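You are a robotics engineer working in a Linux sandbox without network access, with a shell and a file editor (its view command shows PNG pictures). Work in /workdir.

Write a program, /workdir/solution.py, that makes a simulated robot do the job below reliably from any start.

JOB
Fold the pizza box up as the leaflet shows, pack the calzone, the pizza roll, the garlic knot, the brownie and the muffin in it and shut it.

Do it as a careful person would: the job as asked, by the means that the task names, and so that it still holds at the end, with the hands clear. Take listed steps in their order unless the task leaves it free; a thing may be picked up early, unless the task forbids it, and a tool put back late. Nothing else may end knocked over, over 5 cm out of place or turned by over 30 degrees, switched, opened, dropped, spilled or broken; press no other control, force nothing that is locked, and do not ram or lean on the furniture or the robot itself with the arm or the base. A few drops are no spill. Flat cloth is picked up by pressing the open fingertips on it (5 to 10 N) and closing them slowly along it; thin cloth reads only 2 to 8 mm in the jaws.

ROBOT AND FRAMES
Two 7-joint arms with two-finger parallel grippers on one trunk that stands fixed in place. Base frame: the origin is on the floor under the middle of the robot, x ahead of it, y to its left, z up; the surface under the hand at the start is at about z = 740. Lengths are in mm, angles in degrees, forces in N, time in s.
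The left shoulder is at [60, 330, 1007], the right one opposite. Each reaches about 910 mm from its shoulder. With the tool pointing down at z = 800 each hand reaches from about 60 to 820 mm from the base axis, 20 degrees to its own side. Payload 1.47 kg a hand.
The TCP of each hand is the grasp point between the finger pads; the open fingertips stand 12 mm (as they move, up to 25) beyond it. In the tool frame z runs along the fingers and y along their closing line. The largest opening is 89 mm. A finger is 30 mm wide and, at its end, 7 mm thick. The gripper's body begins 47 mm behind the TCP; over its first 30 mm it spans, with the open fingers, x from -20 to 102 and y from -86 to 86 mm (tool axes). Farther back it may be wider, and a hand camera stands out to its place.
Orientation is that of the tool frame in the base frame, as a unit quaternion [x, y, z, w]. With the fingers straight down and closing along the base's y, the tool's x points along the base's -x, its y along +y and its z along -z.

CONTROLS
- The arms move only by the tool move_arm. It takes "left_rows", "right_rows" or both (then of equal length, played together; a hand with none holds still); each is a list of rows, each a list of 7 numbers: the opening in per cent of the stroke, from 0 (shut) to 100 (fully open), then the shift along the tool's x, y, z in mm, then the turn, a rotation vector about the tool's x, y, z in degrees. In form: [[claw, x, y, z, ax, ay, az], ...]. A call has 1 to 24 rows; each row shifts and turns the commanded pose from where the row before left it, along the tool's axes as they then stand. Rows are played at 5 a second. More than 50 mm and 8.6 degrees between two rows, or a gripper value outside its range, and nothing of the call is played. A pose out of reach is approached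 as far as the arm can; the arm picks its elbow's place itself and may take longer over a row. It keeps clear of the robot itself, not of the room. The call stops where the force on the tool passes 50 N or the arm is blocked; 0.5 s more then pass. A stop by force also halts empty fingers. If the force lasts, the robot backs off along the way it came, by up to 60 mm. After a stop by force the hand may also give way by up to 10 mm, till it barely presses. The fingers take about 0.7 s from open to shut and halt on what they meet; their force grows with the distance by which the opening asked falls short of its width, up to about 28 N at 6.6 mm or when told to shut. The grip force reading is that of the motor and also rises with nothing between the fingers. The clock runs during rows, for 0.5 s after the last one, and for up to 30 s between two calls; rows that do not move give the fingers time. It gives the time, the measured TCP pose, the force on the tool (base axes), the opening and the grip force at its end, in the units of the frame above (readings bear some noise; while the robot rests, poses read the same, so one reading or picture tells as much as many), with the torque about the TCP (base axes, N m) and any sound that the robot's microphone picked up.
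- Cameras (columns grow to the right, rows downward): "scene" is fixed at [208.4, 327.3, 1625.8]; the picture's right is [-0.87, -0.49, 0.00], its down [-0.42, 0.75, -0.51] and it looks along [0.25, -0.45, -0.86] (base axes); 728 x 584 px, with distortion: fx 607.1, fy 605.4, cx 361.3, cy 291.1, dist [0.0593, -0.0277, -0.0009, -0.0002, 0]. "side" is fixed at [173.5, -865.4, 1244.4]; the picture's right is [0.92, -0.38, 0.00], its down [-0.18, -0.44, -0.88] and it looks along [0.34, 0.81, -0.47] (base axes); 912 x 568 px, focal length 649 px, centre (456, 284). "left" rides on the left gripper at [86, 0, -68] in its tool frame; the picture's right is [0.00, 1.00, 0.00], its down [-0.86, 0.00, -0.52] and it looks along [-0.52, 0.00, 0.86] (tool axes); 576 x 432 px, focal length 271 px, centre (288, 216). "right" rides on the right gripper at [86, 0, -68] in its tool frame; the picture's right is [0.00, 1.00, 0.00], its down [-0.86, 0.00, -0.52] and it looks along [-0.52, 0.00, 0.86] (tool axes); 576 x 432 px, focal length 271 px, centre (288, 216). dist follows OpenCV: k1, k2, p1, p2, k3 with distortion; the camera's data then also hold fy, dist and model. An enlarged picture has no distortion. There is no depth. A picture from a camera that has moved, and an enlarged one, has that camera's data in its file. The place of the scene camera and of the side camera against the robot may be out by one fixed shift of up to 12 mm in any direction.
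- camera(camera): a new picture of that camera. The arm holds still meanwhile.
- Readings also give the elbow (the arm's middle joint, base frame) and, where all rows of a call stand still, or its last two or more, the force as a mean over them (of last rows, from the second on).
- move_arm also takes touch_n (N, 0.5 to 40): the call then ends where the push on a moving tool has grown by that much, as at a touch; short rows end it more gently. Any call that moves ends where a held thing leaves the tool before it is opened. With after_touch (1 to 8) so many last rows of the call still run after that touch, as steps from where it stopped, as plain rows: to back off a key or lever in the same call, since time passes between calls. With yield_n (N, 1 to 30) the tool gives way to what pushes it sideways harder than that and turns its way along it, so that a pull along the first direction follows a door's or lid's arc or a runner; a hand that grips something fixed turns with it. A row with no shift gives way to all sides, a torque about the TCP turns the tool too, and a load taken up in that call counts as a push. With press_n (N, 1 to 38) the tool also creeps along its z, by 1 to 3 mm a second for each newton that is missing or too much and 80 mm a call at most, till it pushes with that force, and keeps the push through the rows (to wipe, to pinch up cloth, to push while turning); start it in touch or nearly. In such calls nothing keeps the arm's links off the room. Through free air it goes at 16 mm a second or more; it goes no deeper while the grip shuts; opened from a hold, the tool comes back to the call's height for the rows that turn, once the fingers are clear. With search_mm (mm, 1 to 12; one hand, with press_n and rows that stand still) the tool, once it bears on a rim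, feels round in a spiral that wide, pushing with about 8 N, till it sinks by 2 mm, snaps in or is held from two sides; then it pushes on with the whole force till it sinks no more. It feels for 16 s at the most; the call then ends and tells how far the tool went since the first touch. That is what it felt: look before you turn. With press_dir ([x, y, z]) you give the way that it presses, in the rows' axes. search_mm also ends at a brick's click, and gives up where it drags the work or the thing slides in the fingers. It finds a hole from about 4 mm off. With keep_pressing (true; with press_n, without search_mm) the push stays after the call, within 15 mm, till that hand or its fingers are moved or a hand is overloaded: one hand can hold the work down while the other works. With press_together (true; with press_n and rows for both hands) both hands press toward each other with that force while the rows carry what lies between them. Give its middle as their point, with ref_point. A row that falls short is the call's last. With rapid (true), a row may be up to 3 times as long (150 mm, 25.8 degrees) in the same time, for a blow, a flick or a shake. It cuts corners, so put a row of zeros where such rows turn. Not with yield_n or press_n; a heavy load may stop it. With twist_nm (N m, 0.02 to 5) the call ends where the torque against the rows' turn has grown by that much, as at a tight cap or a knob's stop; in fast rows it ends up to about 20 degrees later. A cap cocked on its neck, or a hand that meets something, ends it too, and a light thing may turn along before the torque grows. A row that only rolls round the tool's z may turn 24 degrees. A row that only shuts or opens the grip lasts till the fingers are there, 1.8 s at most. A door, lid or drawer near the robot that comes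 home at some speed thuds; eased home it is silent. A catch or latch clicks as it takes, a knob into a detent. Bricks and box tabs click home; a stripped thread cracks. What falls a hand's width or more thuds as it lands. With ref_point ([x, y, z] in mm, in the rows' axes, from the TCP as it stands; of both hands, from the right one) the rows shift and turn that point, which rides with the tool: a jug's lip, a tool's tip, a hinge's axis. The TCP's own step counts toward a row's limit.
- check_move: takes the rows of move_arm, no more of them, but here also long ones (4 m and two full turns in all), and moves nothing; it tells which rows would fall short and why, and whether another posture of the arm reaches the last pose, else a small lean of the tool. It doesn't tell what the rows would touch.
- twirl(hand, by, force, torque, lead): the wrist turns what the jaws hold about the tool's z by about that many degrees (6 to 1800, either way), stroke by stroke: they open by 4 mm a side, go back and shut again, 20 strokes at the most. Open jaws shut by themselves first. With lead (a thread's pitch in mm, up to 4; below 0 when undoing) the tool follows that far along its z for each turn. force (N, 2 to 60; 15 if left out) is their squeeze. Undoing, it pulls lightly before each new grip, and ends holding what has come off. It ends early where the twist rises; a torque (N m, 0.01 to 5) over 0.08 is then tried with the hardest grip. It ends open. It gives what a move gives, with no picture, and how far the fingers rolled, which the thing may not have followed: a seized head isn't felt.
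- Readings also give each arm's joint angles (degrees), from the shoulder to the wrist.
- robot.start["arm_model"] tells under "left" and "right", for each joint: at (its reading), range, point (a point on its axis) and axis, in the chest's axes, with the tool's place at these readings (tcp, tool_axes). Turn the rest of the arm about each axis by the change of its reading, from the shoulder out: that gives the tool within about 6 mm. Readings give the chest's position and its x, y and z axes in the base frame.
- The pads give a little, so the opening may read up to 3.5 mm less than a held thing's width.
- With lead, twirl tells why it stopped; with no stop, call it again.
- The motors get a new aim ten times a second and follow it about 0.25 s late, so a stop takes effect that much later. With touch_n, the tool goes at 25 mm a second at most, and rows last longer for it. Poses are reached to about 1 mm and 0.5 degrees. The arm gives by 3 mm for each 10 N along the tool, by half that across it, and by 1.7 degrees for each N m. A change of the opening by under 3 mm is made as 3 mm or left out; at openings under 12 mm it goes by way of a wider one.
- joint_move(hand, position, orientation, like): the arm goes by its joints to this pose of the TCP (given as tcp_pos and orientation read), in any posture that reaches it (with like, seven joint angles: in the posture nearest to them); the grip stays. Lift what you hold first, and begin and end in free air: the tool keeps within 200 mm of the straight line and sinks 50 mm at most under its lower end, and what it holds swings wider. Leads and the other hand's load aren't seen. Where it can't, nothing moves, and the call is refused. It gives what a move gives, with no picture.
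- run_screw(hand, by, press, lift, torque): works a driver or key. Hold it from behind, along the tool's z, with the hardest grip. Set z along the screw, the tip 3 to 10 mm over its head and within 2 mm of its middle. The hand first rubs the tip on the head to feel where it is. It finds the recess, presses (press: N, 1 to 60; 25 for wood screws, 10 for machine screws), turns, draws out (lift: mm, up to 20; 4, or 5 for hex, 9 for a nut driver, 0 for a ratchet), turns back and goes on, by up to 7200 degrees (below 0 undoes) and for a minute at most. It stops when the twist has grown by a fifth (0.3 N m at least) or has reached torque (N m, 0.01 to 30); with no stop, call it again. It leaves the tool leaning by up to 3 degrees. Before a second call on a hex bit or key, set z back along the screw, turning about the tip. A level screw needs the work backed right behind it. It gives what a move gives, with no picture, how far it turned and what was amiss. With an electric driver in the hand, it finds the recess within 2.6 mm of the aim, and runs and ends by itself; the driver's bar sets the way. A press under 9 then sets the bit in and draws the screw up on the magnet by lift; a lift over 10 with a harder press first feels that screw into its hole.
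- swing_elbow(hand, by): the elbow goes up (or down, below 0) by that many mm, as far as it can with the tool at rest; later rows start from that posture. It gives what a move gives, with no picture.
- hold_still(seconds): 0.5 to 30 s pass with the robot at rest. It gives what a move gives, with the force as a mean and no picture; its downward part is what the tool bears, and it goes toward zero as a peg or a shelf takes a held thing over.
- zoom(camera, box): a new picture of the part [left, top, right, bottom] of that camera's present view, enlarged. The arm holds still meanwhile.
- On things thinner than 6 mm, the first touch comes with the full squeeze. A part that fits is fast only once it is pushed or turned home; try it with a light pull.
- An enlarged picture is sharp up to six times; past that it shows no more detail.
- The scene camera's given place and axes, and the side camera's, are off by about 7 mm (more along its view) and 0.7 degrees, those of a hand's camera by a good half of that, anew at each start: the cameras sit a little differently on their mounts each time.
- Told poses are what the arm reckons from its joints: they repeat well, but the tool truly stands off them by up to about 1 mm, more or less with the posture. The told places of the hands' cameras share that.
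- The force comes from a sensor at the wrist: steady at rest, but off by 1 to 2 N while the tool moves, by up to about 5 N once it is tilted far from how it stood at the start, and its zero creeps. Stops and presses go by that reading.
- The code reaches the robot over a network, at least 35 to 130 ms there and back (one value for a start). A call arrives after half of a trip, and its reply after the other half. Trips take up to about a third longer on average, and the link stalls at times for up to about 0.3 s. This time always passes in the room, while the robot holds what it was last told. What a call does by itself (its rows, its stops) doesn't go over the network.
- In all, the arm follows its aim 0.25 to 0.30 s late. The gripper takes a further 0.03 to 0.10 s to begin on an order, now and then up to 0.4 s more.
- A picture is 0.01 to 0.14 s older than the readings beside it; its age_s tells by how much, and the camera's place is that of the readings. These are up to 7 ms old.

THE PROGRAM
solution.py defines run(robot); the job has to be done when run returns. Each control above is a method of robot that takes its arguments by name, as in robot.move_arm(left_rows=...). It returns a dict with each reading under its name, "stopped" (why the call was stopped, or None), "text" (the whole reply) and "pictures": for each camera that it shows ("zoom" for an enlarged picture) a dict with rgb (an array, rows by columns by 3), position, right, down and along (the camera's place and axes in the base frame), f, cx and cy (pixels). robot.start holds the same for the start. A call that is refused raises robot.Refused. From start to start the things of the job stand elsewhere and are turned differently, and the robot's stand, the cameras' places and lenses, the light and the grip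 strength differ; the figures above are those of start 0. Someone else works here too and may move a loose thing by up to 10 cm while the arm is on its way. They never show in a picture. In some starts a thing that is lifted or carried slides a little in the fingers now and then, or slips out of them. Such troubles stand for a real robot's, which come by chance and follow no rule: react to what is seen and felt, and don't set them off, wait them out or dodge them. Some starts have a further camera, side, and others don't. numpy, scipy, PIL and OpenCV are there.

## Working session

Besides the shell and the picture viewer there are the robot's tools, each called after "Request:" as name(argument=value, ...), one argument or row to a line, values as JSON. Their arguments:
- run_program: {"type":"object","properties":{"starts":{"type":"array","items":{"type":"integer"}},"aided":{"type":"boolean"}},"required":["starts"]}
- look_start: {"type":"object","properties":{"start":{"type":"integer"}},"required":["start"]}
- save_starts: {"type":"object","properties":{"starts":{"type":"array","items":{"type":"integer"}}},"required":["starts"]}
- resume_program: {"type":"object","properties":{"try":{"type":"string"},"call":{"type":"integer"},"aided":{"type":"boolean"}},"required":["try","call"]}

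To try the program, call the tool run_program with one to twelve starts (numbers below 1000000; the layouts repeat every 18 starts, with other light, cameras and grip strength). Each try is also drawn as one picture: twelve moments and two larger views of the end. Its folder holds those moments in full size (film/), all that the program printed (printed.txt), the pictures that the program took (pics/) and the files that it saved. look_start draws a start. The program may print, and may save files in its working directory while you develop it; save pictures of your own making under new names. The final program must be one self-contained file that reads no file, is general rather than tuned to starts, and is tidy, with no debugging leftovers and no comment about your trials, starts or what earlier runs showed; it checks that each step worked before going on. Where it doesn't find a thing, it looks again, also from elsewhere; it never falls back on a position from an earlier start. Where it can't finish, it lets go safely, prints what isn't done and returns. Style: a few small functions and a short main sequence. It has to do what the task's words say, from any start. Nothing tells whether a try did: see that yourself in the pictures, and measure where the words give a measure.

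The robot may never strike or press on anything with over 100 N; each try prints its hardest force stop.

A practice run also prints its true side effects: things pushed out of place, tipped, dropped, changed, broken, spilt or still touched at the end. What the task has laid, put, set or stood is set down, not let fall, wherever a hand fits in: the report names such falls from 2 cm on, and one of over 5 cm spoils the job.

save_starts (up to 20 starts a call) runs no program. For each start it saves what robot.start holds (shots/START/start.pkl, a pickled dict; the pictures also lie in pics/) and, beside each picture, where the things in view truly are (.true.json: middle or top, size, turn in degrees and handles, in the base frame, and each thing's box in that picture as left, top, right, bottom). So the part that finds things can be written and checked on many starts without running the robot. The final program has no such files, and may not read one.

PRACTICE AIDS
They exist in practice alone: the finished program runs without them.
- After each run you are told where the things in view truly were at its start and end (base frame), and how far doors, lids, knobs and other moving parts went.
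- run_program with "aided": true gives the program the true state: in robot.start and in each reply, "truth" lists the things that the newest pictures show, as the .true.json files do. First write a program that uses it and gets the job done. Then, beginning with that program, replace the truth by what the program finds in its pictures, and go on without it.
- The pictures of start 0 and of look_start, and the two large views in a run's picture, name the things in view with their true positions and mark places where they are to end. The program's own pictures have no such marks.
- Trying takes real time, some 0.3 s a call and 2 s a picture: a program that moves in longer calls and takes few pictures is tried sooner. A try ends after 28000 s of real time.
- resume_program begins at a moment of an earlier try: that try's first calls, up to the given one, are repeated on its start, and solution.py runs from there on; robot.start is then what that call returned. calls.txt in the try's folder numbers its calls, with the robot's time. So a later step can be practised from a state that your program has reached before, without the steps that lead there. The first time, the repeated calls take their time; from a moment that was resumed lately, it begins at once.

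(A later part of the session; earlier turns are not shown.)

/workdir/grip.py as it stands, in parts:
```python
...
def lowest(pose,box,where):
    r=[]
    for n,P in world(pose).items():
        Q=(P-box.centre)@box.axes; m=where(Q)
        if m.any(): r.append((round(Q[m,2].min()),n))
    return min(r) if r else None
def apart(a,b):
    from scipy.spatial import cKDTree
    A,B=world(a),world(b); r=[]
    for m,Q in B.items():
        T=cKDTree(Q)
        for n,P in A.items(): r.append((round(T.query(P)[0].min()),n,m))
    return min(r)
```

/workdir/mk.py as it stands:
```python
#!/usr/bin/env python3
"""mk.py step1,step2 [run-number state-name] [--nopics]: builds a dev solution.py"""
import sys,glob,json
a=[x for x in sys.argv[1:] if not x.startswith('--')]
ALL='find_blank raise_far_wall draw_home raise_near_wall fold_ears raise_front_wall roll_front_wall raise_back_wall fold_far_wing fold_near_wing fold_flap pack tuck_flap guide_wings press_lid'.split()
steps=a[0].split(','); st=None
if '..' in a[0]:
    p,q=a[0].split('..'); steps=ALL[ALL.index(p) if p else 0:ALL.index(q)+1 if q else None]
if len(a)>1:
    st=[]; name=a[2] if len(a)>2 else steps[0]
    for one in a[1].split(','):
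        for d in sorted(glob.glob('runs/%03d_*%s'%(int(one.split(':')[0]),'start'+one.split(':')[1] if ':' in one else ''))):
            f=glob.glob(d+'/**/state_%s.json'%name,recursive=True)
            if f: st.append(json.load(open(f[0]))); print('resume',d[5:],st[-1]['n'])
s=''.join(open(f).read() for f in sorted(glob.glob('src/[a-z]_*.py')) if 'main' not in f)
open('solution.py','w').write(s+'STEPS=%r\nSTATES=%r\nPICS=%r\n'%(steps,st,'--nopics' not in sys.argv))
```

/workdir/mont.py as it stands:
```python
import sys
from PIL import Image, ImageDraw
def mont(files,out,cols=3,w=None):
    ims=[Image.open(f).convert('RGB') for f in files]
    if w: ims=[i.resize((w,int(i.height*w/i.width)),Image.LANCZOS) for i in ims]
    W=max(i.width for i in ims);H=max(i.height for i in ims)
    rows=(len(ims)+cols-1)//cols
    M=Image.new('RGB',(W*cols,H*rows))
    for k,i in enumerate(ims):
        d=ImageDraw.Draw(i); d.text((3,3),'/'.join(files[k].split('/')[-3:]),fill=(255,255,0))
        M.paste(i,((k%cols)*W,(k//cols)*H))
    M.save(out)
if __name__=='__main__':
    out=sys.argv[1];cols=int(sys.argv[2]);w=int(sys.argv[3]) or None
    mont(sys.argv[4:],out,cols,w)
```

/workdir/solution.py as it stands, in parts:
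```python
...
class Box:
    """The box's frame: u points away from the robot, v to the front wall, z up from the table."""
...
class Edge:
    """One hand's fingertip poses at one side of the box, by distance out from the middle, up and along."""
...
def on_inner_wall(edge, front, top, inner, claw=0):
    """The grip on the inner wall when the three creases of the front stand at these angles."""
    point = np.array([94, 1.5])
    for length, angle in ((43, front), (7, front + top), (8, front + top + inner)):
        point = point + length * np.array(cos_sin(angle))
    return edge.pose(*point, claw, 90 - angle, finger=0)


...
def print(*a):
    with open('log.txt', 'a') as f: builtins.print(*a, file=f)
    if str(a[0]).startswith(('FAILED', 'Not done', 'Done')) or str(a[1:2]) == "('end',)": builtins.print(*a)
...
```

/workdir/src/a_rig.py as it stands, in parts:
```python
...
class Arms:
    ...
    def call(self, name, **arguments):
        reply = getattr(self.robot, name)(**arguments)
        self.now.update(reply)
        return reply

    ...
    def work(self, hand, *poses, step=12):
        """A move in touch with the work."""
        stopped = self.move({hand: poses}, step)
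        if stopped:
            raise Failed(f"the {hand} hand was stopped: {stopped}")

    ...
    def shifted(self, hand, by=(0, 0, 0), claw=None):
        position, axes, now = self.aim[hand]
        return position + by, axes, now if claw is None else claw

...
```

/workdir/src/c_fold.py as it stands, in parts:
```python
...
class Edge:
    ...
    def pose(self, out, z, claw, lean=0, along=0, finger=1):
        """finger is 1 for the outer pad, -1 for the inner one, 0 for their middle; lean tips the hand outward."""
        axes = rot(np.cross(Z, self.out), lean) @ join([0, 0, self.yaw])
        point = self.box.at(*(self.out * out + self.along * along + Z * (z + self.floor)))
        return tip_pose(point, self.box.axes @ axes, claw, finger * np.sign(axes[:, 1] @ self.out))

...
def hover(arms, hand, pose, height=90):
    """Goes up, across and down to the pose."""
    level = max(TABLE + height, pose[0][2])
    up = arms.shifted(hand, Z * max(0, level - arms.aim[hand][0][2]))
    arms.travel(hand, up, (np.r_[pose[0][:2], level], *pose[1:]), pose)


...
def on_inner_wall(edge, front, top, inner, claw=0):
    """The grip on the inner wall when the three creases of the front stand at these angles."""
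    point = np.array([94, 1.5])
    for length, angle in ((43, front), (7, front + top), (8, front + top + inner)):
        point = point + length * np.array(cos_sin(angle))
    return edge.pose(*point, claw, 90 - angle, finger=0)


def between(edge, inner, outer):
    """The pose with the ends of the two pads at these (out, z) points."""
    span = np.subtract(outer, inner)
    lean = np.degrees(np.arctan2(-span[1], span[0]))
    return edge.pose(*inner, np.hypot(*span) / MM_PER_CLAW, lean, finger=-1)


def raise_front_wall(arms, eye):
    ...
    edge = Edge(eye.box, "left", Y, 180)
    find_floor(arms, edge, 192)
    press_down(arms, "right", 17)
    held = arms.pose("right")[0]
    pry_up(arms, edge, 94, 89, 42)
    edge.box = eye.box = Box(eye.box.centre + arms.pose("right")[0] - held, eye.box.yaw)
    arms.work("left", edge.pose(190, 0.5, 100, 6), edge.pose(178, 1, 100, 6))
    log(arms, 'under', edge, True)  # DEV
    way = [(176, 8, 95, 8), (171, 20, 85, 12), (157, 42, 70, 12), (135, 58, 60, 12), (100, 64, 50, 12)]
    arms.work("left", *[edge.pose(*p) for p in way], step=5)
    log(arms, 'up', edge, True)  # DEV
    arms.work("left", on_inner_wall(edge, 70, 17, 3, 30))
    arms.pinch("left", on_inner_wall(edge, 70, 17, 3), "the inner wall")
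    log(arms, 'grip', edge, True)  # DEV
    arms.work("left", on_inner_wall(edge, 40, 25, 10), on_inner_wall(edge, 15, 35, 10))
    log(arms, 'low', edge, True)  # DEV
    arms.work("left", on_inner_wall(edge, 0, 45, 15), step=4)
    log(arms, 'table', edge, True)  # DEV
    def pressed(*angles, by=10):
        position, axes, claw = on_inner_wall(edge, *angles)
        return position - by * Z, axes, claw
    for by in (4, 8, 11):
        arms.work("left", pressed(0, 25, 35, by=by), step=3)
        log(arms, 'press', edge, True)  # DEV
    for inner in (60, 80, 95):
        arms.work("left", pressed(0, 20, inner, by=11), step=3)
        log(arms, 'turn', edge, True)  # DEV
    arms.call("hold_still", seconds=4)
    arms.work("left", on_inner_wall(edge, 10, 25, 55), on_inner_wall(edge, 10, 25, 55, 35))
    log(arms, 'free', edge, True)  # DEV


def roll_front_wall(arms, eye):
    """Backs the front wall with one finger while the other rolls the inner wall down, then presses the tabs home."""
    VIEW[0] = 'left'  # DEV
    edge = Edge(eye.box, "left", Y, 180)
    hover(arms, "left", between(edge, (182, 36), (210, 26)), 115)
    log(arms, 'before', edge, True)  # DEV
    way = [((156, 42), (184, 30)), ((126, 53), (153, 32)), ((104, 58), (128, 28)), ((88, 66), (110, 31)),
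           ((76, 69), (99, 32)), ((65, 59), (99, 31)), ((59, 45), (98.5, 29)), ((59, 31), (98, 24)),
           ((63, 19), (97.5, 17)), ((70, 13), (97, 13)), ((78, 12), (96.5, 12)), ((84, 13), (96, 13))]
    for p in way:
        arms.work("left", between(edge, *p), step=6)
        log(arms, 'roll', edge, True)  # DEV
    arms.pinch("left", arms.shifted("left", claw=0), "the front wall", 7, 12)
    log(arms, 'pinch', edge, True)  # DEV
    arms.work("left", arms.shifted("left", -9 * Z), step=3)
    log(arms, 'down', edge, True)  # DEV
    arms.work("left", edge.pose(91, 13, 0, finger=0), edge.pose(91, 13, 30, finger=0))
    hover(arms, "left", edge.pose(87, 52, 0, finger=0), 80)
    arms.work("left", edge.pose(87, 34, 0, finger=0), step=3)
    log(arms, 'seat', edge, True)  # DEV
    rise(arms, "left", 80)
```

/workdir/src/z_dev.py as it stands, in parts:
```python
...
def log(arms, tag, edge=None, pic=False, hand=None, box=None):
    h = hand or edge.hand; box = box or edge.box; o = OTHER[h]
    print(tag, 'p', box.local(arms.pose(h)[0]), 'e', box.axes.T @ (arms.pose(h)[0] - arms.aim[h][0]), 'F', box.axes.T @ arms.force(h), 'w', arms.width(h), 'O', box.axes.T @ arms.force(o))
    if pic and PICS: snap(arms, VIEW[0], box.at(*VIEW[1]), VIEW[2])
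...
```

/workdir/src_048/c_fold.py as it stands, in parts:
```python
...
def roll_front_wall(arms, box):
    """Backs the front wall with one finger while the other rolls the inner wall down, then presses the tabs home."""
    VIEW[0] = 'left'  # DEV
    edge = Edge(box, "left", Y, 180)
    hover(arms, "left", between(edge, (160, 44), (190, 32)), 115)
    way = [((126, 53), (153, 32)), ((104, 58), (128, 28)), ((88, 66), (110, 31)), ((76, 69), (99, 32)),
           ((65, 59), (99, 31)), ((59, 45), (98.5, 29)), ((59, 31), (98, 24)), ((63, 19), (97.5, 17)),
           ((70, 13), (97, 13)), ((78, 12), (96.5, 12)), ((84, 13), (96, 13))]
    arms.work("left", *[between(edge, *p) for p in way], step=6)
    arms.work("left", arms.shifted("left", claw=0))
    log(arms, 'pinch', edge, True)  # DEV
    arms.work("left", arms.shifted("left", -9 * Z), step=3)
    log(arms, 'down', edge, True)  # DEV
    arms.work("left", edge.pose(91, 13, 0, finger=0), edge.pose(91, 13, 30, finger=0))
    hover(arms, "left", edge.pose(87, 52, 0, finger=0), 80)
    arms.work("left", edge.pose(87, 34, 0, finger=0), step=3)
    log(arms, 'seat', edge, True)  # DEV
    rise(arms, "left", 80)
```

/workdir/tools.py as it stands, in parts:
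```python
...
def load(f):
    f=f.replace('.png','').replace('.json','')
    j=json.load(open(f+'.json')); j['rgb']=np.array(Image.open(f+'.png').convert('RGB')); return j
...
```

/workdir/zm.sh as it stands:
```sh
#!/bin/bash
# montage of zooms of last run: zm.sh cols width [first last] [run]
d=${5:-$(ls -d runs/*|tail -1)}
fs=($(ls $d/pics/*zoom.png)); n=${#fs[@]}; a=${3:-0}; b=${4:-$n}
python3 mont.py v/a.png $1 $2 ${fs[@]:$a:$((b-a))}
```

```bash
cd /workdir; cat > t.py <<'E'
import solution as S, grip, numpy as np, json
st=json.load(open('runs/049_start22/state_roll_front_wall.json'))
box=S.Box(st['box'],st['box'][2]); e=S.Edge(box,'left',S.Y,180)
R=(np.array(st['aim']['right'][0])+[0,0,8],np.array(st['aim']['right'][1]),100)
print(R[1][:,0])
for a in [(0,45,15),(0,25,35),(0,20,80),(0,20,95),(0,20,105)]:
    p=S.on_inner_wall(e,*a); print(a,grip.apart(p,R),grip.lowest(p,box,lambda Q:Q[:,1]>245),grip.lowest(p,box,lambda Q:Q[:,1]>-1e9), p[1][:,0].round(2))
E
python3 t.py
```

```text
[-0.1 -1.  -0.3]
(0, 45, 15) (150, 'link+', 'box') (85, 'body') (10, 'pad-') [ 1.  -0.1  0. ]
(0, 25, 35) (152, 'link+', 'box') (83, 'body') (8, 'pad-') [ 1.  -0.1  0. ]
(0, 20, 80) (88, 'body', 'box') None (11, 'pad+') [ 1.  -0.1 -0. ]
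(0, 20, 95) (39, 'body', 'box') None (9, 'pad+') [ 1.  -0.1 -0. ]
(0, 20, 105) (3, 'body', 'box') None (7, 'pad+') [ 1.  -0.1 -0. ]
```

Request:
resume_program(
  try="049_start22",
  call=94,
  aided=true,
)

```text
start 22: the program ran to its end; ended at 199 s after 18 calls; force stops 0; side effects: pizza box is still touched; pizza box inner is still touched; picture: runs/050_start22/film.png
truly, at the start (base frame, mm): pizza box middle [351.0, -175.0, 741.0], turned -179.0 degrees; calzone middle [315.0, 192.0, 764.0], turned -89.0 degrees; pizza box inside top [351.0, -176.0, 743.0], turned -179.0 degrees; pizza roll middle [417.0, 196.0, 763.0], turned -89.0 degrees; garlic knot middle [519.0, 197.0, 763.0], turned -89.0 degrees; brownie middle [367.0, 123.0, 763.0], turned -89.0 degrees; muffin middle [469.0, 125.0, 766.0], turned -89.0 degrees; pizza box left front ear middle [459.0, -54.0, 741.0], turned to -0.0 degrees (shut 90.0, open 0.0); pizza box left side middle [462.0, -172.0, 741.0], turned to 0.0 degrees (shut 90.0, open 0.0); pizza box front wall middle [349.0, -59.0, 741.0], turned to -0.0 degrees (shut 90.0, open 0.0); pizza box wall top middle [348.0, -34.0, 741.0], turned to 0.0 degrees (shut 90.0, open 0.0); pizza box inner wall middle [348.0, -9.0, 741.0], turned to 0.0 degrees (shut 90.0, open 0.0); pizza box right front ear middle [238.0, -59.0, 741.0], turned to -0.0 degrees (shut 90.0, open 0.0); bread board middle [417.0, 160.0, 746.0], turned -89.0 degrees; pizza box left back ear middle [464.0, -287.0, 741.0], turned to 0.0 degrees (shut 90.0, open 0.0); pizza box right side middle [240.0, -177.0, 741.0], turned to 0.0 degrees (shut 90.0, open 0.0)
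truly, at the end (base frame, mm): pizza box middle [431.0, -159.0, 741.0], turned 176.0 degrees; calzone middle [315.0, 192.0, 764.0], turned -89.0 degrees; pizza box inside top [431.0, -161.0, 743.0], turned 176.0 degrees; pizza roll middle [417.0, 196.0, 763.0], turned -89.0 degrees; garlic knot middle [519.0, 197.0, 763.0], turned -89.0 degrees; brownie middle [367.0, 123.0, 763.0], turned -89.0 degrees; muffin middle [469.0, 125.0, 766.0], turned -89.0 degrees; pizza box inner wall middle [440.0, -43.0, 794.0], turned to 7.3 degrees (shut 90.0, open 0.0); pizza box wall top middle [441.0, -33.0, 771.0], turned to 70.2 degrees (shut 90.0, open 0.0); pizza box back wall middle [422.0, -274.0, 741.0], turned to 0.1 degrees (shut 90.0, open 0.0); pizza box front wall middle [440.0, -48.0, 755.0], turned to 38.0 degrees (shut 90.0, open 0.0); pizza box right back ear middle [354.0, -248.0, 767.0], turned to 81.1 degrees (shut 90.0, open 0.0); pizza box left back ear middle [494.0, -259.0, 768.0], turned to 80.8 degrees (shut 90.0, open 0.0); pizza box left front ear middle [506.0, -70.0, 768.0], turned to 82.3 degrees (shut 90.0, open 0.0); pizza box right front ear middle [372.0, -59.0, 768.0], turned to 80.8 degrees (shut 90.0, open 0.0); pizza box right side middle [338.0, -152.0, 763.0], turned to 78.9 degrees (shut 90.0, open 0.0)
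truly, parts that move: pizza box left front ear turns from 90 (shut) to 0 (open) degrees: -0 at the start, -0.1 to 161.4 on the way, 82.3 at the end; pizza box left side turns from 90 (shut) to 0 (open) degrees: 0 at the start, 0 to 134.1 on the way, 77.1 at the end; pizza box front wall turns from 90 (shut) to 0 (open) degrees: -0 at the start, -0 to 49.5 on the way, 38 at the end; pizza box wall top turns from 90 (shut) to 0 (open) degrees: 0 at the start, 0 to 70.2 on the way, 70.2 at the end; pizza box inner wall turns from 90 (shut) to 0 (open) degrees: 0 at the start, -1.5 to 14.2 on the way, 7.3 at the end; pizza box right front ear turns from 90 (shut) to 0 (open) degrees: -0 at the start, -2.8 to 157.2 on the way, 80.8 at the end; pizza box left back ear turns from 90 (shut) to 0 (open) degrees: 0 at the start, 0 to 157.1 on the way, 80.8 at the end; pizza box right side turns from 90 (shut) to 0 (open) degrees: 0 at the start, -0.1 to 136.4 on the way, 78.9 at the end
FAILED raise_front_wall the left hand did not get hold of the inner wall (7.9 mm)
```

```bash
cd /workdir; tail -12 runs/050_start22/log.txt; ./zm.sh 3 500; grep -B3 -A25 "== raise_front\|== front" runs/031*/printed.txt | cut -c1-150 | head -60
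```

```text
arc 9.7 p [ -0.2 156.1  34.7] e [-0.2  8.  -2.5] F [-0.2  9.2  0.5] w 55.9 O [-0.7 -4.4 17. ]
arc 23.3 p [ -0.1 151.6  48.3] e [-0.1  7.8 -1.2] F [-1.1 10.7  2.2] w 56.4 O [-0.6 -4.8 17. ]
arc 35.2 p [  0.5 145.5  60.2] e [ 0.5  7.1 -1. ] F [-0.8 10.1  2.9] w 56.4 O [-0.7 -5.  17. ]
arc 46.5 p [ -0.8 131.5  71.5] e [-0.8  0.3 -0.5] F [-0.   0.1 -0.1] w 53.5 O [-0.9 -4.8 17.1]
pried p [ -0.8 166.4  62.4] e [-0.8  0.7  0.5] F [-0.  -0.6  0. ] w 53.5 O [-0.9 -4.6 17. ]
     ([431.0, -159.0, 741.0], 176.0, 0) wt=7 rbe=81 lbe=81 rs=79 rfe=81 lfe=82
under p [  0.6 141.8  17.8] e [ 0.6  6.7 -0.8] F [0.3 8.9 1.1] w 88.8 O [-0.9 -4.4 17. ]
     ([431.0, -159.0, 741.0], 176.0, 0) wt=6 rbe=81 lfe=82 rfe=81 lbe=81 rs=79
up p [ 1.2 85.1 93.2] e [1.2 1.9 0.7] F [0.6 2.6 2.3] w 44.9 O [-0.8 -4.8 16.8]
     ([431.0, -159.0, 741.0], 176.0, 0) iw=12 wt=64 fw=50 rbe=81 lbe=81 lfe=82 rfe=81 rs=79
FAILED raise_front_wall the left hand did not get hold of the inner wall (7.9 mm)
    after ([431.0, -159.0, 741.0], 176.0, 0) iw=7 wt=70 fw=38 rbe=81 lbe=81 lfe=82 rfe=81 rs=79
```

View /workdir/v/a.png

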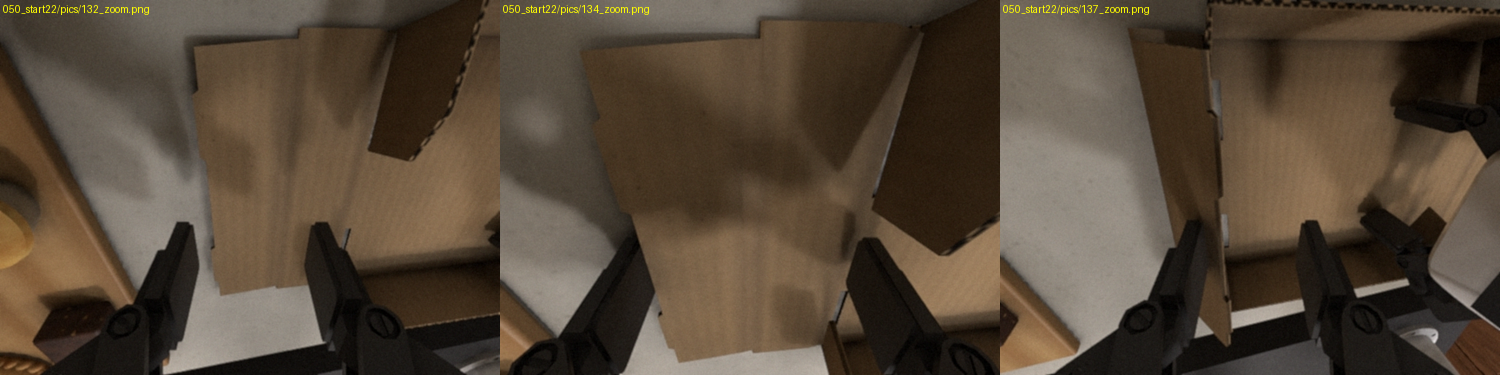

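```bash
cd /workdir; python3 - <<'E'
s=open('src/c_fold.py').read()
s=s.replace("(8, front + top + inner)","(7, front + top + inner)")
s=s.replace("on_inner_wall(edge, 70, 17, 3, 30)","on_inner_wall(edge, 52, 35, 3, 25)").replace("on_inner_wall(edge, 70, 17, 3)","on_inner_wall(edge, 52, 35, 3)")
s=s.replace("on_inner_wall(edge, 40, 25, 10), on_inner_wall(edge, 15, 35, 10)","on_inner_wall(edge, 15, 45, 10)")
s=s.replace("on_inner_wall(edge, 0, 45, 15), step=4","on_inner_wall(edge, 0, 50, 15), step=4").replace("pressed(0, 25, 35, by=by)","pressed(0, 25, 40, by=by)")
open('src/c_fold.py','w').write(s)
E
./mk.py raise_front_wall,roll_front_wall 49:22
```

```text
resume 049_start22 94
```

Request:
resume_program(
  try="049_start22",
  call=94,
  aided=true,
)

```text
start 22: the program ran to its end; ended at 239 s after 67 calls; force stops 0; side effects: pizza box is still touched; pizza box front is still touched; pizza box inner is still touched; picture: runs/051_start22/film.png
truly, at the start (base frame, mm): pizza box middle [351.0, -175.0, 741.0], turned -179.0 degrees; calzone middle [315.0, 192.0, 764.0], turned -89.0 degrees; pizza box inside top [351.0, -176.0, 743.0], turned -179.0 degrees; pizza roll middle [417.0, 196.0, 763.0], turned -89.0 degrees; garlic knot middle [519.0, 197.0, 763.0], turned -89.0 degrees; brownie middle [367.0, 123.0, 763.0], turned -89.0 degrees; muffin middle [469.0, 125.0, 766.0], turned -89.0 degrees; pizza box left front ear middle [459.0, -54.0, 741.0], turned to -0.0 degrees (shut 90.0, open 0.0); pizza box left side middle [462.0, -172.0, 741.0], turned to 0.0 degrees (shut 90.0, open 0.0); pizza box front wall middle [349.0, -59.0, 741.0], turned to -0.0 degrees (shut 90.0, open 0.0); pizza box wall top middle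 [348.0, -34.0, 741.0], turned to 0.0 degrees (shut 90.0, open 0.0); pizza box inner wall middle [348.0, -9.0, 741.0], turned to 0.0 degrees (shut 90.0, open 0.0); pizza box right front ear middle [238.0, -59.0, 741.0], turned to -0.0 degrees (shut 90.0, open 0.0); bread board middle [417.0, 160.0, 746.0], turned -89.0 degrees; pizza box left back ear middle [464.0, -287.0, 741.0], turned to 0.0 degrees (shut 90.0, open 0.0); pizza box right side middle [240.0, -177.0, 741.0], turned to 0.0 degrees (shut 90.0, open 0.0)
truly, at the end (base frame, mm): pizza box middle [432.0, -158.0, 741.0], turned 175.0 degrees; calzone middle [315.0, 192.0, 764.0], turned -89.0 degrees; pizza box inside top [431.0, -159.0, 743.0], turned 175.0 degrees; pizza roll middle [417.0, 196.0, 763.0], turned -89.0 degrees; brownie middle [367.0, 123.0, 763.0], turned -89.0 degrees; muffin middle [469.0, 125.0, 766.0], turned -89.0 degrees; pizza box wall top middle [439.0, -66.0, 784.0], turned to 95.5 degrees (shut 90.0, open 0.0); pizza box inner wall middle [438.0, -78.0, 764.0], turned to 62.8 degrees (shut 90.0, open 0.0); pizza box front wall middle [439.0, -63.0, 763.0], turned to 88.5 degrees (shut 90.0, open 0.0); pizza box right front ear middle [377.0, -62.0, 763.0], turned to 89.5 degrees (shut 90.0, open 0.0); pizza box left front ear middle [501.0, -72.0, 763.0], turned to 89.5 degrees (shut 90.0, open 0.0); pizza box back wall middle [422.0, -273.0, 741.0], turned to 0.0 degrees (shut 90.0, open 0.0); pizza box right back ear middle [359.0, -246.0, 763.0], turned to 81.1 degrees (shut 90.0, open 0.0); pizza box left back ear middle [489.0, -257.0, 763.0], turned to 80.7 degrees (shut 90.0, open 0.0); pizza box right side middle [343.0, -150.0, 763.0], turned to 89.8 degrees (shut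 90.0, open 0.0); pizza box left side middle [520.0, -165.0, 763.0], turned to 89.8 degrees (shut 90.0, open 0.0)
truly, parts that move: pizza box left front ear turns from 90 (shut) to 0 (open) degrees: -0 at the start, -0 to 111.7 on the way, 89.5 at the end; pizza box left side turns from 90 (shut) to 0 (open) degrees: 0 at the start, 0 to 89.8 on the way, 89.8 at the end; pizza box front wall turns from 90 (shut) to 0 (open) degrees: -0 at the start, -0.3 to 91.7 on the way, 88.5 at the end; pizza box wall top turns from 90 (shut) to 0 (open) degrees: 0 at the start, 0 to 99.9 on the way, 95.5 at the end; pizza box inner wall turns from 90 (shut) to 0 (open) degrees: 0 at the start, -1.5 to 62.8 on the way, 62.8 at the end; pizza box right front ear turns from 90 (shut) to 0 (open) degrees: -0 at the start, -0 to 109.1 on the way, 89.5 at the end; pizza box left back ear turns from 90 (shut) to 0 (open) degrees: 0 at the start, 0 to 80.8 on the way, 80.7 at the end; pizza box right side turns from 90 (shut) to 0 (open) degrees: 0 at the start, 0 to 91.4 on the way, 89.8 at the end
FAILED roll_front_wall the left hand did not get hold of the front wall (21.6 mm)
```

```bash
cd /workdir; cat > lg.sh <<'E'
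#!/bin/bash
# lg.sh run [from-pattern]: compact log(s)
for d in runs/$(printf %03d $1)_*; do echo "## $d"; sed -n "/${2:-.}/,\$p" $d/log.txt | python3 -c "
import sys,re
t=sys.stdin.read()
t=re.sub(r'\n     \(',' (',t); t=re.sub(r'\.0(?=[,\])])','',t); t=re.sub(r' +',' ',t).replace('[ ','[').replace(' ]',']')
t=re.sub(r' [lr]b?[be]e=\d+','',t) if '$3'!='all' else t
print(t.rstrip())"; done
E
chmod +x lg.sh; ./lg.sh 51 '^up'
```

```text
## runs/051_start22
up p [1.1 86. 92.9] e [1.1 2.8 0.4] F [0.9 2.4 1.8] w 46.0 O [-0.9 -4.7 17.3] ([431, -159, 741], 175, 0) iw=12 wt=68 fw=45 lfe=82 rfe=81 rs=79
grip p [0.1 126.9 75.4] e [0.1 6.1 0.8] F [-2.9 8.8 5.6] w 4.8 O [-0.8 -4.7 17.] ([431, -159, 741], 175, 0) iw=3 wt=66 fw=29 lfe=82 rfe=81 rs=79
low p [0.4 154.9 51.3] e [0.4 5.1 2.2] F [-3.7 8. 7.] w 3.1 O [-0.8 -5.1 16.8] ([431, -159, 741], 175, 0) iw=4 wt=68 rfe=81 lfe=82 rs=79
table p [1.9 159.2 45.3] e [1.9 4.4 9.1] F [-6.6 9.5 18.8] w 3.1 O [-0.5 -5. 16.6] ([431, -159, 741], 175, 0) iw=6 wt=59 lfe=82 rfe=81 rs=79
press p [3. 158.2 41.7] e [3. 1.6 11.9] F [-6.4 6.1 20.2] w 3.1 O [-0.7 -4.9 17.] ([431, -159, 741], 175, 0) iw=8 wt=56 lfe=82 rfe=81 rs=79
press p [3.8 157.2 38.5] e [3.8 0.5 12.7] F [-4.4 4.7 21.9] w 3.1 O [-0.4 -4.8 16.5] ([431, -159, 741], 175, 0) iw=9 wt=55 lfe=82 rfe=81 rs=79
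press p [4. 156.3 36.7] e [4. -0.3 13.9] F [-3.6 3.1 22.8] w 3.1 O [-0.3 -4.6 16.5] ([431, -159, 741], 175, 0) iw=10 wt=53 lfe=82 rfe=81 rs=79
turn p [4.1 146.8 38.7] e [4.1 -2.2 14.] F [-3.8 1.7 21.9] w 3.1 O [-0.2 -4.2 16.5] ([431, -159, 741], 175, 0) iw=14 wt=64 lfe=82 rfe=81 rs=79
turn p [4.5 133.6 38.9] e [4.5 -4.5 14.2] F [-1.2 -0.5 21.9] w 2.9 O [-0.4 -3.9 16.5] ([431, -159, 741], 175, 0) iw=17 wt=82 lfe=82 rfe=81 rs=79
turn p [4.4 124. 36.] e [4.4 -6.3 13.8] F [1.7 -3.2 21.2] w 3.1 O [-0.7 -4. 16.9] ([432, -159, 741], 175, 0) iw=16 wt=98 lfe=82 rfe=81 rs=79
free p [0.6 143.5 44.9] e [0.6 1.5 -0.3] F [-0.2 -0.2 0.] w 30.8 O [-0.9 -1.8 16.3] ([431, -158, 741], 176, 0) iw=5 wt=56 fw=9 lfe=82 rfe=81 rs=79
 after ([431, -158, 741], 176, 0) iw=5 wt=56 fw=9 lfe=82 rfe=81 rs=79
== roll_front_wall call 132 t 216.8
before p [0.5 205.2 54.4] e [0.5 1. 0.3] F [-0.3 -0.3 -0.2] w 30.8 O [-0.6 -1.4 16.] ([431, -157, 741], 176, 0) iw=5 wt=56 fw=9 rs=79 ls=77
roll p [-0.2 180.7 58.1] e [-0.2 1.1 -0.4] F [0.1 -0.1 -0.6] w 30.8 O [-0.4 -1.6 15.8] ([431, -157, 741], 176, 0) iw=5 wt=61 fw=14 rs=79 ls=77 lfe=82
roll p [0.3 156.2 61.9] e [0.3 1.8 0.3] F [-0.3 1. -0.6] w 33.6 O [-0.8 -1.7 16.4] ([431, -157, 741], 176, 0) iw=7 wt=76 fw=28 lfe=82 rfe=81 rs=79
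roll p [0.1 138.1 58.4] e [0.1 3.4 0.5] F [-1.5 4.5 0.8] w 37.6 O [-0.4 -1.6 15.8] ([431, -158, 741], 176, 0) iw=8 wt=89 fw=33 lfe=82 rfe=81 rs=79
roll p [2.2 123.1 62.5] e [2.2 4. 1.4] F [0.6 3.9 1.9] w 42.4 O [-0.1 -4. 15.9] ([432, -159, 741], 175, 0) wt=64 iw=5 fw=64 lfe=82 rfe=82 rs=78
roll p [0.8 110.8 63.6] e [0.8 3.3 0.7] F [0.3 2.9 0.6] w 45.1 O [-0.3 -4.1 16.3] ([432, -159, 741], 175, 0) wt=54 iw=5 fw=81 lfe=90 rfe=89 rs=78
roll p [-0.2 98.4 63.7] e [-0.2 1.5 0.5] F [-1. 1.2 0.8] w 43.6 O [-0.1 -3.3 16.1] ([432, -159, 741], 175, 0) wt=65 iw=7 fw=86 rfe=99 lfe=100 rs=80
roll p [0.1 88.3 62.7] e [0.1 0.7 3.8] F [-2.1 0.9 6.2] w 43.9 O [-0. -3.4 15.9] ([432, -159, 741], 175, 0) wt=72 iw=12 fw=92 rfe=109 lfe=112 rs=85
roll p [0.2 80. 57.9] e [0.2 -2.7 7.] F [-3.1 -1. 10.] w 41.5 O [-0. -3.1 15.9] ([432, -159, 741], 175, 0) wt=86 iw=16 fw=91 rfe=105 lfe=109 rs=91
roll p [0. 77.4 57.8] e [0. -4.2 15.7] F [-8.6 2.9 25.7] w 40.4 O [0.1 -3.8 15.5] ([432, -159, 741], 175, 0) wt=80 iw=28 fw=91 rfe=105 lfe=108 rs=91
STOPPED stopped in row 1 (left hand): the held thing left the tool; the commanded pose is now the measured one
roll p [-0.7 82.5 39.7] e [-0.7 -1. 2.] F [-2.3 0.3 4.2] w 28.3 O [0.5 -0.3 2.8] ([432, -159, 741], 175, 0) wt=97 iw=50 fw=89 rfe=90 lfe=90 rs=90
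roll p [0.3 85.5 38.9] e [0.3 -1.7 1.9] F [0.1 -3. 2.9] w 22.1 O [0.3 -0.5 3.3] ([432, -159, 741], 175, 0) wt=97 iw=61 fw=89 rfe=90 lfe=90 rs=90
roll p [-0.1 87.6 39.1] e [-0.1 -2.4 1.] F [-0.3 -3.8 1.3] w 21.6 O [0.5 1.4 3.] ([432, -158, 741], 175, 0) wt=96 iw=62 fw=88 rfe=90 lfe=90 rs=90
FAILED roll_front_wall the left hand did not get hold of the front wall (21.6 mm)
 after ([432, -158, 741], 175, 0) wt=96 iw=63 fw=88 rfe=90 lfe=90 rs=90
```

```bash
cd /workdir; python3 - <<'E'
s=open('src/c_fold.py').read()
old=s[s.index('    way = [(176, 8, 95, 8)'):s.index("def roll_front_wall")]
new='''    way = [(176, 8, 100, 8), (171, 20, 100, 10), (157, 42, 100, 10), (138, 52, 100, 10), (133, 24, 100, 5),
           (112, 30, 100, 5), (95, 32, 100, 5)]
    for p in way:
        arms.work("left", edge.pose(*p), step=5)
        log(arms, 'up', edge, True)  # DEV
    arms.call("hold_still", seconds=4)
    arms.work("left", edge.pose(120, 35, 100, 5), edge.pose(150, 60, 100, 5), edge.pose(160, 95, 100, 5))
    log(arms, 'free', edge, True)  # DEV


'''
s=s.replace(old,new)
s=s.replace('''hover(arms, "left", between(edge, (182, 36), (210, 26)), 115)''','''hover(arms, "left", between(edge, (160, 44), (190, 32)), 115)''')
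s=s.replace("((156, 42), (184, 30)), ((126, 53)","((126, 53)")
s=s.replace("((63, 19), (97.5, 17)), ((70, 13), (97, 13)), ((78, 12), (96.5, 12)), ((84, 13), (96, 13))]","((61, 17), (97.5, 15)), ((63, 6), (97, 6)), ((72, 5), (96.5, 5)), ((78, 5), (96.5, 5)), ((84, 5), (96, 5))]")
s=s.replace('''    arms.work("left", arms.shifted("left", -9 * Z), step=3)
    log(arms, 'down', edge, True)  # DEV
    arms.work("left", edge.pose(91, 13, 0, finger=0), edge.pose(91, 13, 30, finger=0))
''','''    arms.work("left", edge.pose(91, 6, 30, finger=0))
''')
open('src/c_fold.py','w').write(s)
E
./mk.py raise_front_wall,roll_front_wall 49:22
```

```text
resume 049_start22 94
```

Request:
resume_program(
  try="049_start22",
  call=94,
  aided=true,
)

```text
start 22: the program ran to its end; ended at 231 s after 59 calls; force stops 0; side effects: pizza box is still touched; pizza box inner is still touched; picture: runs/052_start22/film.png
truly, at the start (base frame, mm): pizza box middle [351.0, -175.0, 741.0], turned -179.0 degrees; calzone middle [315.0, 192.0, 764.0], turned -89.0 degrees; pizza box inside top [351.0, -176.0, 743.0], turned -179.0 degrees; pizza roll middle [417.0, 196.0, 763.0], turned -89.0 degrees; garlic knot middle [519.0, 197.0, 763.0], turned -89.0 degrees; brownie middle [367.0, 123.0, 763.0], turned -89.0 degrees; muffin middle [469.0, 125.0, 766.0], turned -89.0 degrees; pizza box left front ear middle [459.0, -54.0, 741.0], turned to -0.0 degrees (shut 90.0, open 0.0); pizza box left side middle [462.0, -172.0, 741.0], turned to 0.0 degrees (shut 90.0, open 0.0); pizza box front wall middle [349.0, -59.0, 741.0], turned to -0.0 degrees (shut 90.0, open 0.0); pizza box wall top middle [348.0, -34.0, 741.0], turned to 0.0 degrees (shut 90.0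, open 0.0); pizza box inner wall middle [348.0, -9.0, 741.0], turned to 0.0 degrees (shut 90.0, open 0.0); pizza box right front ear middle [238.0, -59.0, 741.0], turned to -0.0 degrees (shut 90.0, open 0.0); bread board middle [417.0, 160.0, 746.0], turned -89.0 degrees; pizza box left back ear middle [464.0, -287.0, 741.0], turned to 0.0 degrees (shut 90.0, open 0.0); pizza box right side middle [240.0, -177.0, 741.0], turned to 0.0 degrees (shut 90.0, open 0.0)
truly, at the end (base frame, mm): pizza box middle [431.0, -159.0, 741.0], turned 175.0 degrees; calzone middle [315.0, 192.0, 764.0], turned -89.0 degrees; pizza box inside top [431.0, -160.0, 743.0], turned 175.0 degrees; pizza roll middle [417.0, 196.0, 763.0], turned -89.0 degrees; brownie middle [367.0, 123.0, 763.0], turned -89.0 degrees; muffin middle [469.0, 125.0, 766.0], turned -89.0 degrees; pizza box inner wall middle [440.0, -49.0, 745.0], turned to 23.0 degrees (shut 90.0, open 0.0); pizza box front wall middle [440.0, -43.0, 742.0], turned to 0.5 degrees (shut 90.0, open 0.0); pizza box wall top middle [442.0, -25.0, 743.0], turned to 154.8 degrees (shut 90.0, open 0.0); pizza box left front ear middle [506.0, -82.0, 768.0], turned to 108.6 degrees (shut 90.0, open 0.0); pizza box back wall middle [422.0, -274.0, 741.0], turned to 0.2 degrees (shut 90.0, open 0.0); pizza box right front ear middle [370.0, -72.0, 768.0], turned to 109.1 degrees (shut 90.0, open 0.0); pizza box right back ear middle [354.0, -247.0, 767.0], turned to 81.1 degrees (shut 90.0, open 0.0); pizza box left back ear middle [494.0, -259.0, 768.0], turned to 80.7 degrees (shut 90.0, open 0.0); pizza box right side middle [338.0, -151.0, 763.0], turned to 78.6 degrees (shut 90.0, open 0.0); pizza box left side middle [525.0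, -166.0, 763.0], turned to 77.0 degrees (shut 90.0, open 0.0)
truly, parts that move: pizza box left front ear turns from 90 (shut) to 0 (open) degrees: -0 at the start, -0 to 108.7 on the way, 108.6 at the end; pizza box left side turns from 90 (shut) to 0 (open) degrees: 0 at the start, 0 to 77.1 on the way, 77 at the end; pizza box front wall turns from 90 (shut) to 0 (open) degrees: -0 at the start, -0 to 15.2 on the way, 0.5 at the end; pizza box wall top turns from 90 (shut) to 0 (open) degrees: 0 at the start, 0 to 157 on the way, 154.8 at the end; pizza box inner wall turns from 90 (shut) to 0 (open) degrees: 0 at the start, -1.6 to 23 on the way, 23 at the end; pizza box right front ear turns from 90 (shut) to 0 (open) degrees: -0 at the start, -0 to 109.1 on the way, 109.1 at the end; pizza box left back ear turns from 90 (shut) to 0 (open) degrees: 0 at the start, 0 to 80.8 on the way, 80.7 at the end; pizza box right side turns from 90 (shut) to 0 (open) degrees: 0 at the start, 0 to 78.9 on the way, 78.6 at the end
FAILED roll_front_wall the left hand did not get hold of the front wall (0.0 mm)
```

```bash
cd /workdir; ./lg.sh 52 '^under'
```

```text
## runs/052_start22
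under p [0.4 141.7 17.1] e [0.4 6.5 -1.5] F [-1.1 8.6 1.5] w 88.8 O [-0.7 -4.5 17.1] ([431, -159, 741], 176, 0) wt=6 iw=-2 lfe=82 rfe=81 rs=79
up p [1. 140.9 25.7] e [1. 7.1 -1.4] F [-0.4 9.3 1.] w 89.2 O [-0.7 -4.7 16.9] ([431, -159, 741], 175, 0) wt=13 iw=2 lfe=82 rfe=81 rs=79
up p [1.1 136.5 39.7] e [1.1 7. -0.9] F [-0.9 9.1 2.2] w 89.2 O [-0.8 -4.9 17.] ([431, -159, 741], 175, 0) iw=9 wt=23 lfe=82 rfe=81 rs=79
up p [1.1 118.4 62.7] e [1.1 2.9 0.1] F [0.3 4. 1.6] w 88.8 O [-0.7 -4.8 17.2] ([431, -159, 741], 175, 0) iw=13 wt=40 fw=10 lfe=82 rfe=81 rs=79
up p [1.2 99.4 72.2] e [1.2 3. -0.4] F [1.9 3.3 0.3] w 88.8 O [-0.9 -4.8 17.3] ([431, -159, 741], 175, 0) iw=13 fw=15 wt=58 lfe=82 rfe=81 rs=79
up p [1.2 92. 42.5] e [1.2 2.1 1.6] F [0.2 3.7 3.4] w 88.8 O [-0.7 -4.6 17.1] ([431, -159, 741], 175, 0) iw=8 wt=91 lfe=82 rfe=81 rs=79
up p [0.4 71.7 46.9] e [0.4 2.8 0.] F [0.1 3.7 1.2] w 88.8 O [-0.8 -4.5 17.1] ([431, -159, 741], 175, 0) iw=7 fw=10 wt=120 lfe=83 rfe=83 rs=79
up p [1.1 57.6 47.6] e [1.1 5.7 -1.3] F [-0.8 9.1 1.7] w 88.8 O [-1.1 -6.7 17.2] ([431, -159, 741], 175, 0) iw=7 fw=8 lfe=89 rfe=89 wt=134 rs=79
free p [-0.2 117.7 112.2] e [-0.2 0.8 0.3] F [0. -0.3 0.] w 88.8 O [-0.8 -4.5 17.] ([431, -159, 741], 175, 0) rs=79 wt=77 ls=77 fw=2 rfe=81
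 after ([431, -159, 741], 175, 0) rs=79 wt=77 ls=77 rfe=81 fw=2
== roll_front_wall call 125 t 209.5
before p [-0.1 184.1 59.6] e [-0.1 0.1 -1.] F [0. -0.5 -0.3] w 32.9 O [-0.3 -3.7 16.2] ([431, -159, 741], 175, 0) wt=77 fw=2 rs=79 ls=77 lfe=82
roll p [-0.2 154.2 61.7] e [-0.2 -0.1 0.1] F [-0.3 -0.6 -0.7] w 32.9 O [-0.6 -3.9 16.8] ([431, -159, 741], 175, 0) wt=77 rfe=81 lfe=82 rs=79
roll p [0.2 135.2 58.4] e [0.2 0.5 0.5] F [0.8 1.2 -0.3] w 39.1 O [-0.7 -3.9 16.5] ([431, -159, 741], 175, 0) iw=3 wt=107 fw=2 lfe=82 rfe=81 rs=79
roll p [-0.4 119.7 61.6] e [-0.4 0.6 0.5] F [-0.8 2.1 0.5] w 42.4 O [-0.7 -4. 16.4] ([431, -159, 741], 175, 0) iw=5 wt=132 fw=5 rfe=86 lfe=86 rs=79
roll p [-0.1 108.5 62.7] e [-0.1 1. -0.2] F [-0.5 1.2 0.4] w 42.4 O [-0.4 -3.5 16.5] ([431, -159, 741], 175, 0) iw=6 fw=4 wt=140 lfe=90 rfe=90 rs=79
roll p [-0.3 97.4 63.7] e [-0.3 0.4 0.5] F [-1. 0.3 0.6] w 45.6 O [-0.6 -3.8 16.6] ([431, -159, 741], 175, 0) iw=6 wt=139 rfe=88 lfe=88 rs=79
roll p [0.1 88.2 59.7] e [0.1 0.6 0.8] F [0.2 0.1 1.8] w 42.4 O [-0.3 -3.3 16.2] ([431, -159, 741], 175, 0) iw=6 wt=140 lfe=88 rfe=88 rs=79
roll p [-0.5 83.2 50.9] e [-0.5 0.5 -0.] F [0.2 0.9 1.5] w 39.6 O [-0.2 -3.6 16.] ([431, -159, 741], 175, 0) iw=6 wt=146 rfe=91 lfe=91 rs=79
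roll p [-0.3 80.2 40.7] e [-0.3 -0.3 0.7] F [-0.4 -0.8 2.6] w 36.8 O [-0.3 -3.3 16.3] ([431, -159, 741], 175, 0) iw=6 wt=157 rfe=98 lfe=98 rs=79
roll p [0. 80.7 33.9] e [0. 0.7 3.7] F [-2.4 1.5 8.1] w 34.8 O [-0.3 -3.4 16.] ([431, -159, 741], 175, 0) iw=15 wt=157 rfe=107 lfe=107 rs=79
roll p [0.2 84.4 33.1] e [0.2 0.1 3.3] F [-1.3 0.5 7.2] w 25.6 O [-0.3 -3.4 16.2] ([431, -159, 741], 175, 0) iw=19 wt=156 rfe=109 lfe=109 rs=79
roll p [0.2 86.8 32.6] e [0.2 -0.5 2.6] F [-1.9 0. 6.] w 18.8 O [-0.4 -3.3 16.1] ([431, -159, 741], 175, 0) iw=21 wt=155 lfe=108 rfe=109 rs=79
roll p [0.2 89.4 32.4] e [0.2 -0.6 2.3] F [-1. -0.4 5.9] w 11.5 O [-0.3 -3.2 16.1] ([431, -159, 741], 175, 0) iw=22 wt=155 lfe=108 rfe=109 rs=79
FAILED roll_front_wall the left hand did not get hold of the front wall (0.0 mm)
 after ([431, -159, 741], 175, 0) iw=23 wt=155 lfe=109 rfe=109 rs=79
```

```bash
cd /workdir; python3 - <<'E'
s=open('src/c_fold.py').read()
old=s[s.index('    way = [(176, 8, 100, 8)'):s.index("def roll_front_wall")]
new='''    way = [(176, 8, 95, 8), (171, 20, 85, 12), (157, 42, 70, 15), (140, 56, 60, 20), (125, 63, 55, 20), (110, 67, 50, 20),
           (95, 68, 50, 20), (80, 66, 50, 20)]
    for p in way:
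        arms.work("left", edge.pose(*p), step=5)
        log(arms, 'up', edge, True)  # DEV
    arms.call("hold_still", seconds=4)
    arms.work("left", edge.pose(130, 75, 60, 10), edge.pose(150, 95, 60, 5))
    log(arms, 'free', edge, True)  # DEV


'''
s=s.replace(old,new)
s=s.replace('''hover(arms, "left", between(edge, (160, 44), (190, 32)), 115)''','''hover(arms, "left", between(edge, (182, 36), (210, 26)), 115)''')
s=s.replace("way = [((126, 53)","way = [((156, 42), (184, 30)), ((126, 53)")
open('src/c_fold.py','w').write(s)
E
./mk.py raise_front_wall,roll_front_wall 49:22
```

```text
resume 049_start22 94
```

Request:
resume_program(
  try="049_start22",
  call=94,
  aided=true,
)

```text
start 22: the program ran to its end; ended at 237 s after 63 calls; force stops 0; side effects: pizza box is still touched; pizza box front is still touched; pizza box inner is still touched; picture: runs/053_start22/film.png
truly, at the start (base frame, mm): pizza box middle [351.0, -175.0, 741.0], turned -179.0 degrees; calzone middle [315.0, 192.0, 764.0], turned -89.0 degrees; pizza box inside top [351.0, -176.0, 743.0], turned -179.0 degrees; pizza roll middle [417.0, 196.0, 763.0], turned -89.0 degrees; garlic knot middle [519.0, 197.0, 763.0], turned -89.0 degrees; brownie middle [367.0, 123.0, 763.0], turned -89.0 degrees; muffin middle [469.0, 125.0, 766.0], turned -89.0 degrees; pizza box left front ear middle [459.0, -54.0, 741.0], turned to -0.0 degrees (shut 90.0, open 0.0); pizza box left side middle [462.0, -172.0, 741.0], turned to 0.0 degrees (shut 90.0, open 0.0); pizza box front wall middle [349.0, -59.0, 741.0], turned to -0.0 degrees (shut 90.0, open 0.0); pizza box wall top middle [348.0, -34.0, 741.0], turned to 0.0 degrees (shut 90.0, open 0.0);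 pizza box inner wall middle [348.0, -9.0, 741.0], turned to 0.0 degrees (shut 90.0, open 0.0); pizza box right front ear middle [238.0, -59.0, 741.0], turned to -0.0 degrees (shut 90.0, open 0.0); bread board middle [417.0, 160.0, 746.0], turned -89.0 degrees; pizza box left back ear middle [464.0, -287.0, 741.0], turned to 0.0 degrees (shut 90.0, open 0.0); pizza box right side middle [240.0, -177.0, 741.0], turned to 0.0 degrees (shut 90.0, open 0.0)
truly, at the end (base frame, mm): pizza box middle [431.0, -159.0, 741.0], turned 176.0 degrees; calzone middle [315.0, 192.0, 764.0], turned -89.0 degrees; pizza box inside top [431.0, -160.0, 743.0], turned 176.0 degrees; pizza roll middle [417.0, 196.0, 763.0], turned -89.0 degrees; brownie middle [367.0, 123.0, 763.0], turned -89.0 degrees; muffin middle [469.0, 125.0, 766.0], turned -89.0 degrees; pizza box wall top middle [438.0, -66.0, 786.0], turned to 68.0 degrees (shut 90.0, open 0.0); pizza box front wall middle [439.0, -64.0, 763.0], turned to 87.1 degrees (shut 90.0, open 0.0); pizza box inner wall middle [437.0, -89.0, 792.0], turned to 11.6 degrees (shut 90.0, open 0.0); pizza box back wall middle [422.0, -274.0, 741.0], turned to 0.2 degrees (shut 90.0, open 0.0); pizza box left front ear middle [508.0, -86.0, 768.0], turned to 116.7 degrees (shut 90.0, open 0.0); pizza box right front ear middle [367.0, -74.0, 768.0], turned to 115.5 degrees (shut 90.0, open 0.0); pizza box right back ear middle [354.0, -247.0, 768.0], turned to 81.1 degrees (shut 90.0, open 0.0); pizza box left back ear middle [494.0, -258.0, 768.0], turned to 80.7 degrees (shut 90.0, open 0.0); pizza box right side middle [338.0, -151.0, 763.0], turned to 76.8 degrees (shut 90.0, open 0.0); pizza box left side middle [525.0, -166.0, 763.0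], turned to 76.2 degrees (shut 90.0, open 0.0)
truly, parts that move: pizza box left front ear turns from 90 (shut) to 0 (open) degrees: -0 at the start, -0 to 126.3 on the way, 116.7 at the end; pizza box left side turns from 90 (shut) to 0 (open) degrees: 0 at the start, 0 to 77.1 on the way, 76.2 at the end; pizza box front wall turns from 90 (shut) to 0 (open) degrees: -0 at the start, -0 to 97.9 on the way, 87.1 at the end; pizza box wall top turns from 90 (shut) to 0 (open) degrees: 0 at the start, 0 to 68 on the way, 68 at the end; pizza box inner wall turns from 90 (shut) to 0 (open) degrees: 0 at the start, -1.4 to 14.1 on the way, 11.6 at the end; pizza box right front ear turns from 90 (shut) to 0 (open) degrees: -0 at the start, -0 to 131.3 on the way, 115.5 at the end; pizza box left back ear turns from 90 (shut) to 0 (open) degrees: 0 at the start, 0 to 80.8 on the way, 80.7 at the end; pizza box right side turns from 90 (shut) to 0 (open) degrees: 0 at the start, 0 to 78.9 on the way, 76.8 at the end
FAILED roll_front_wall the left hand did not get hold of the front wall (40.4 mm)
```

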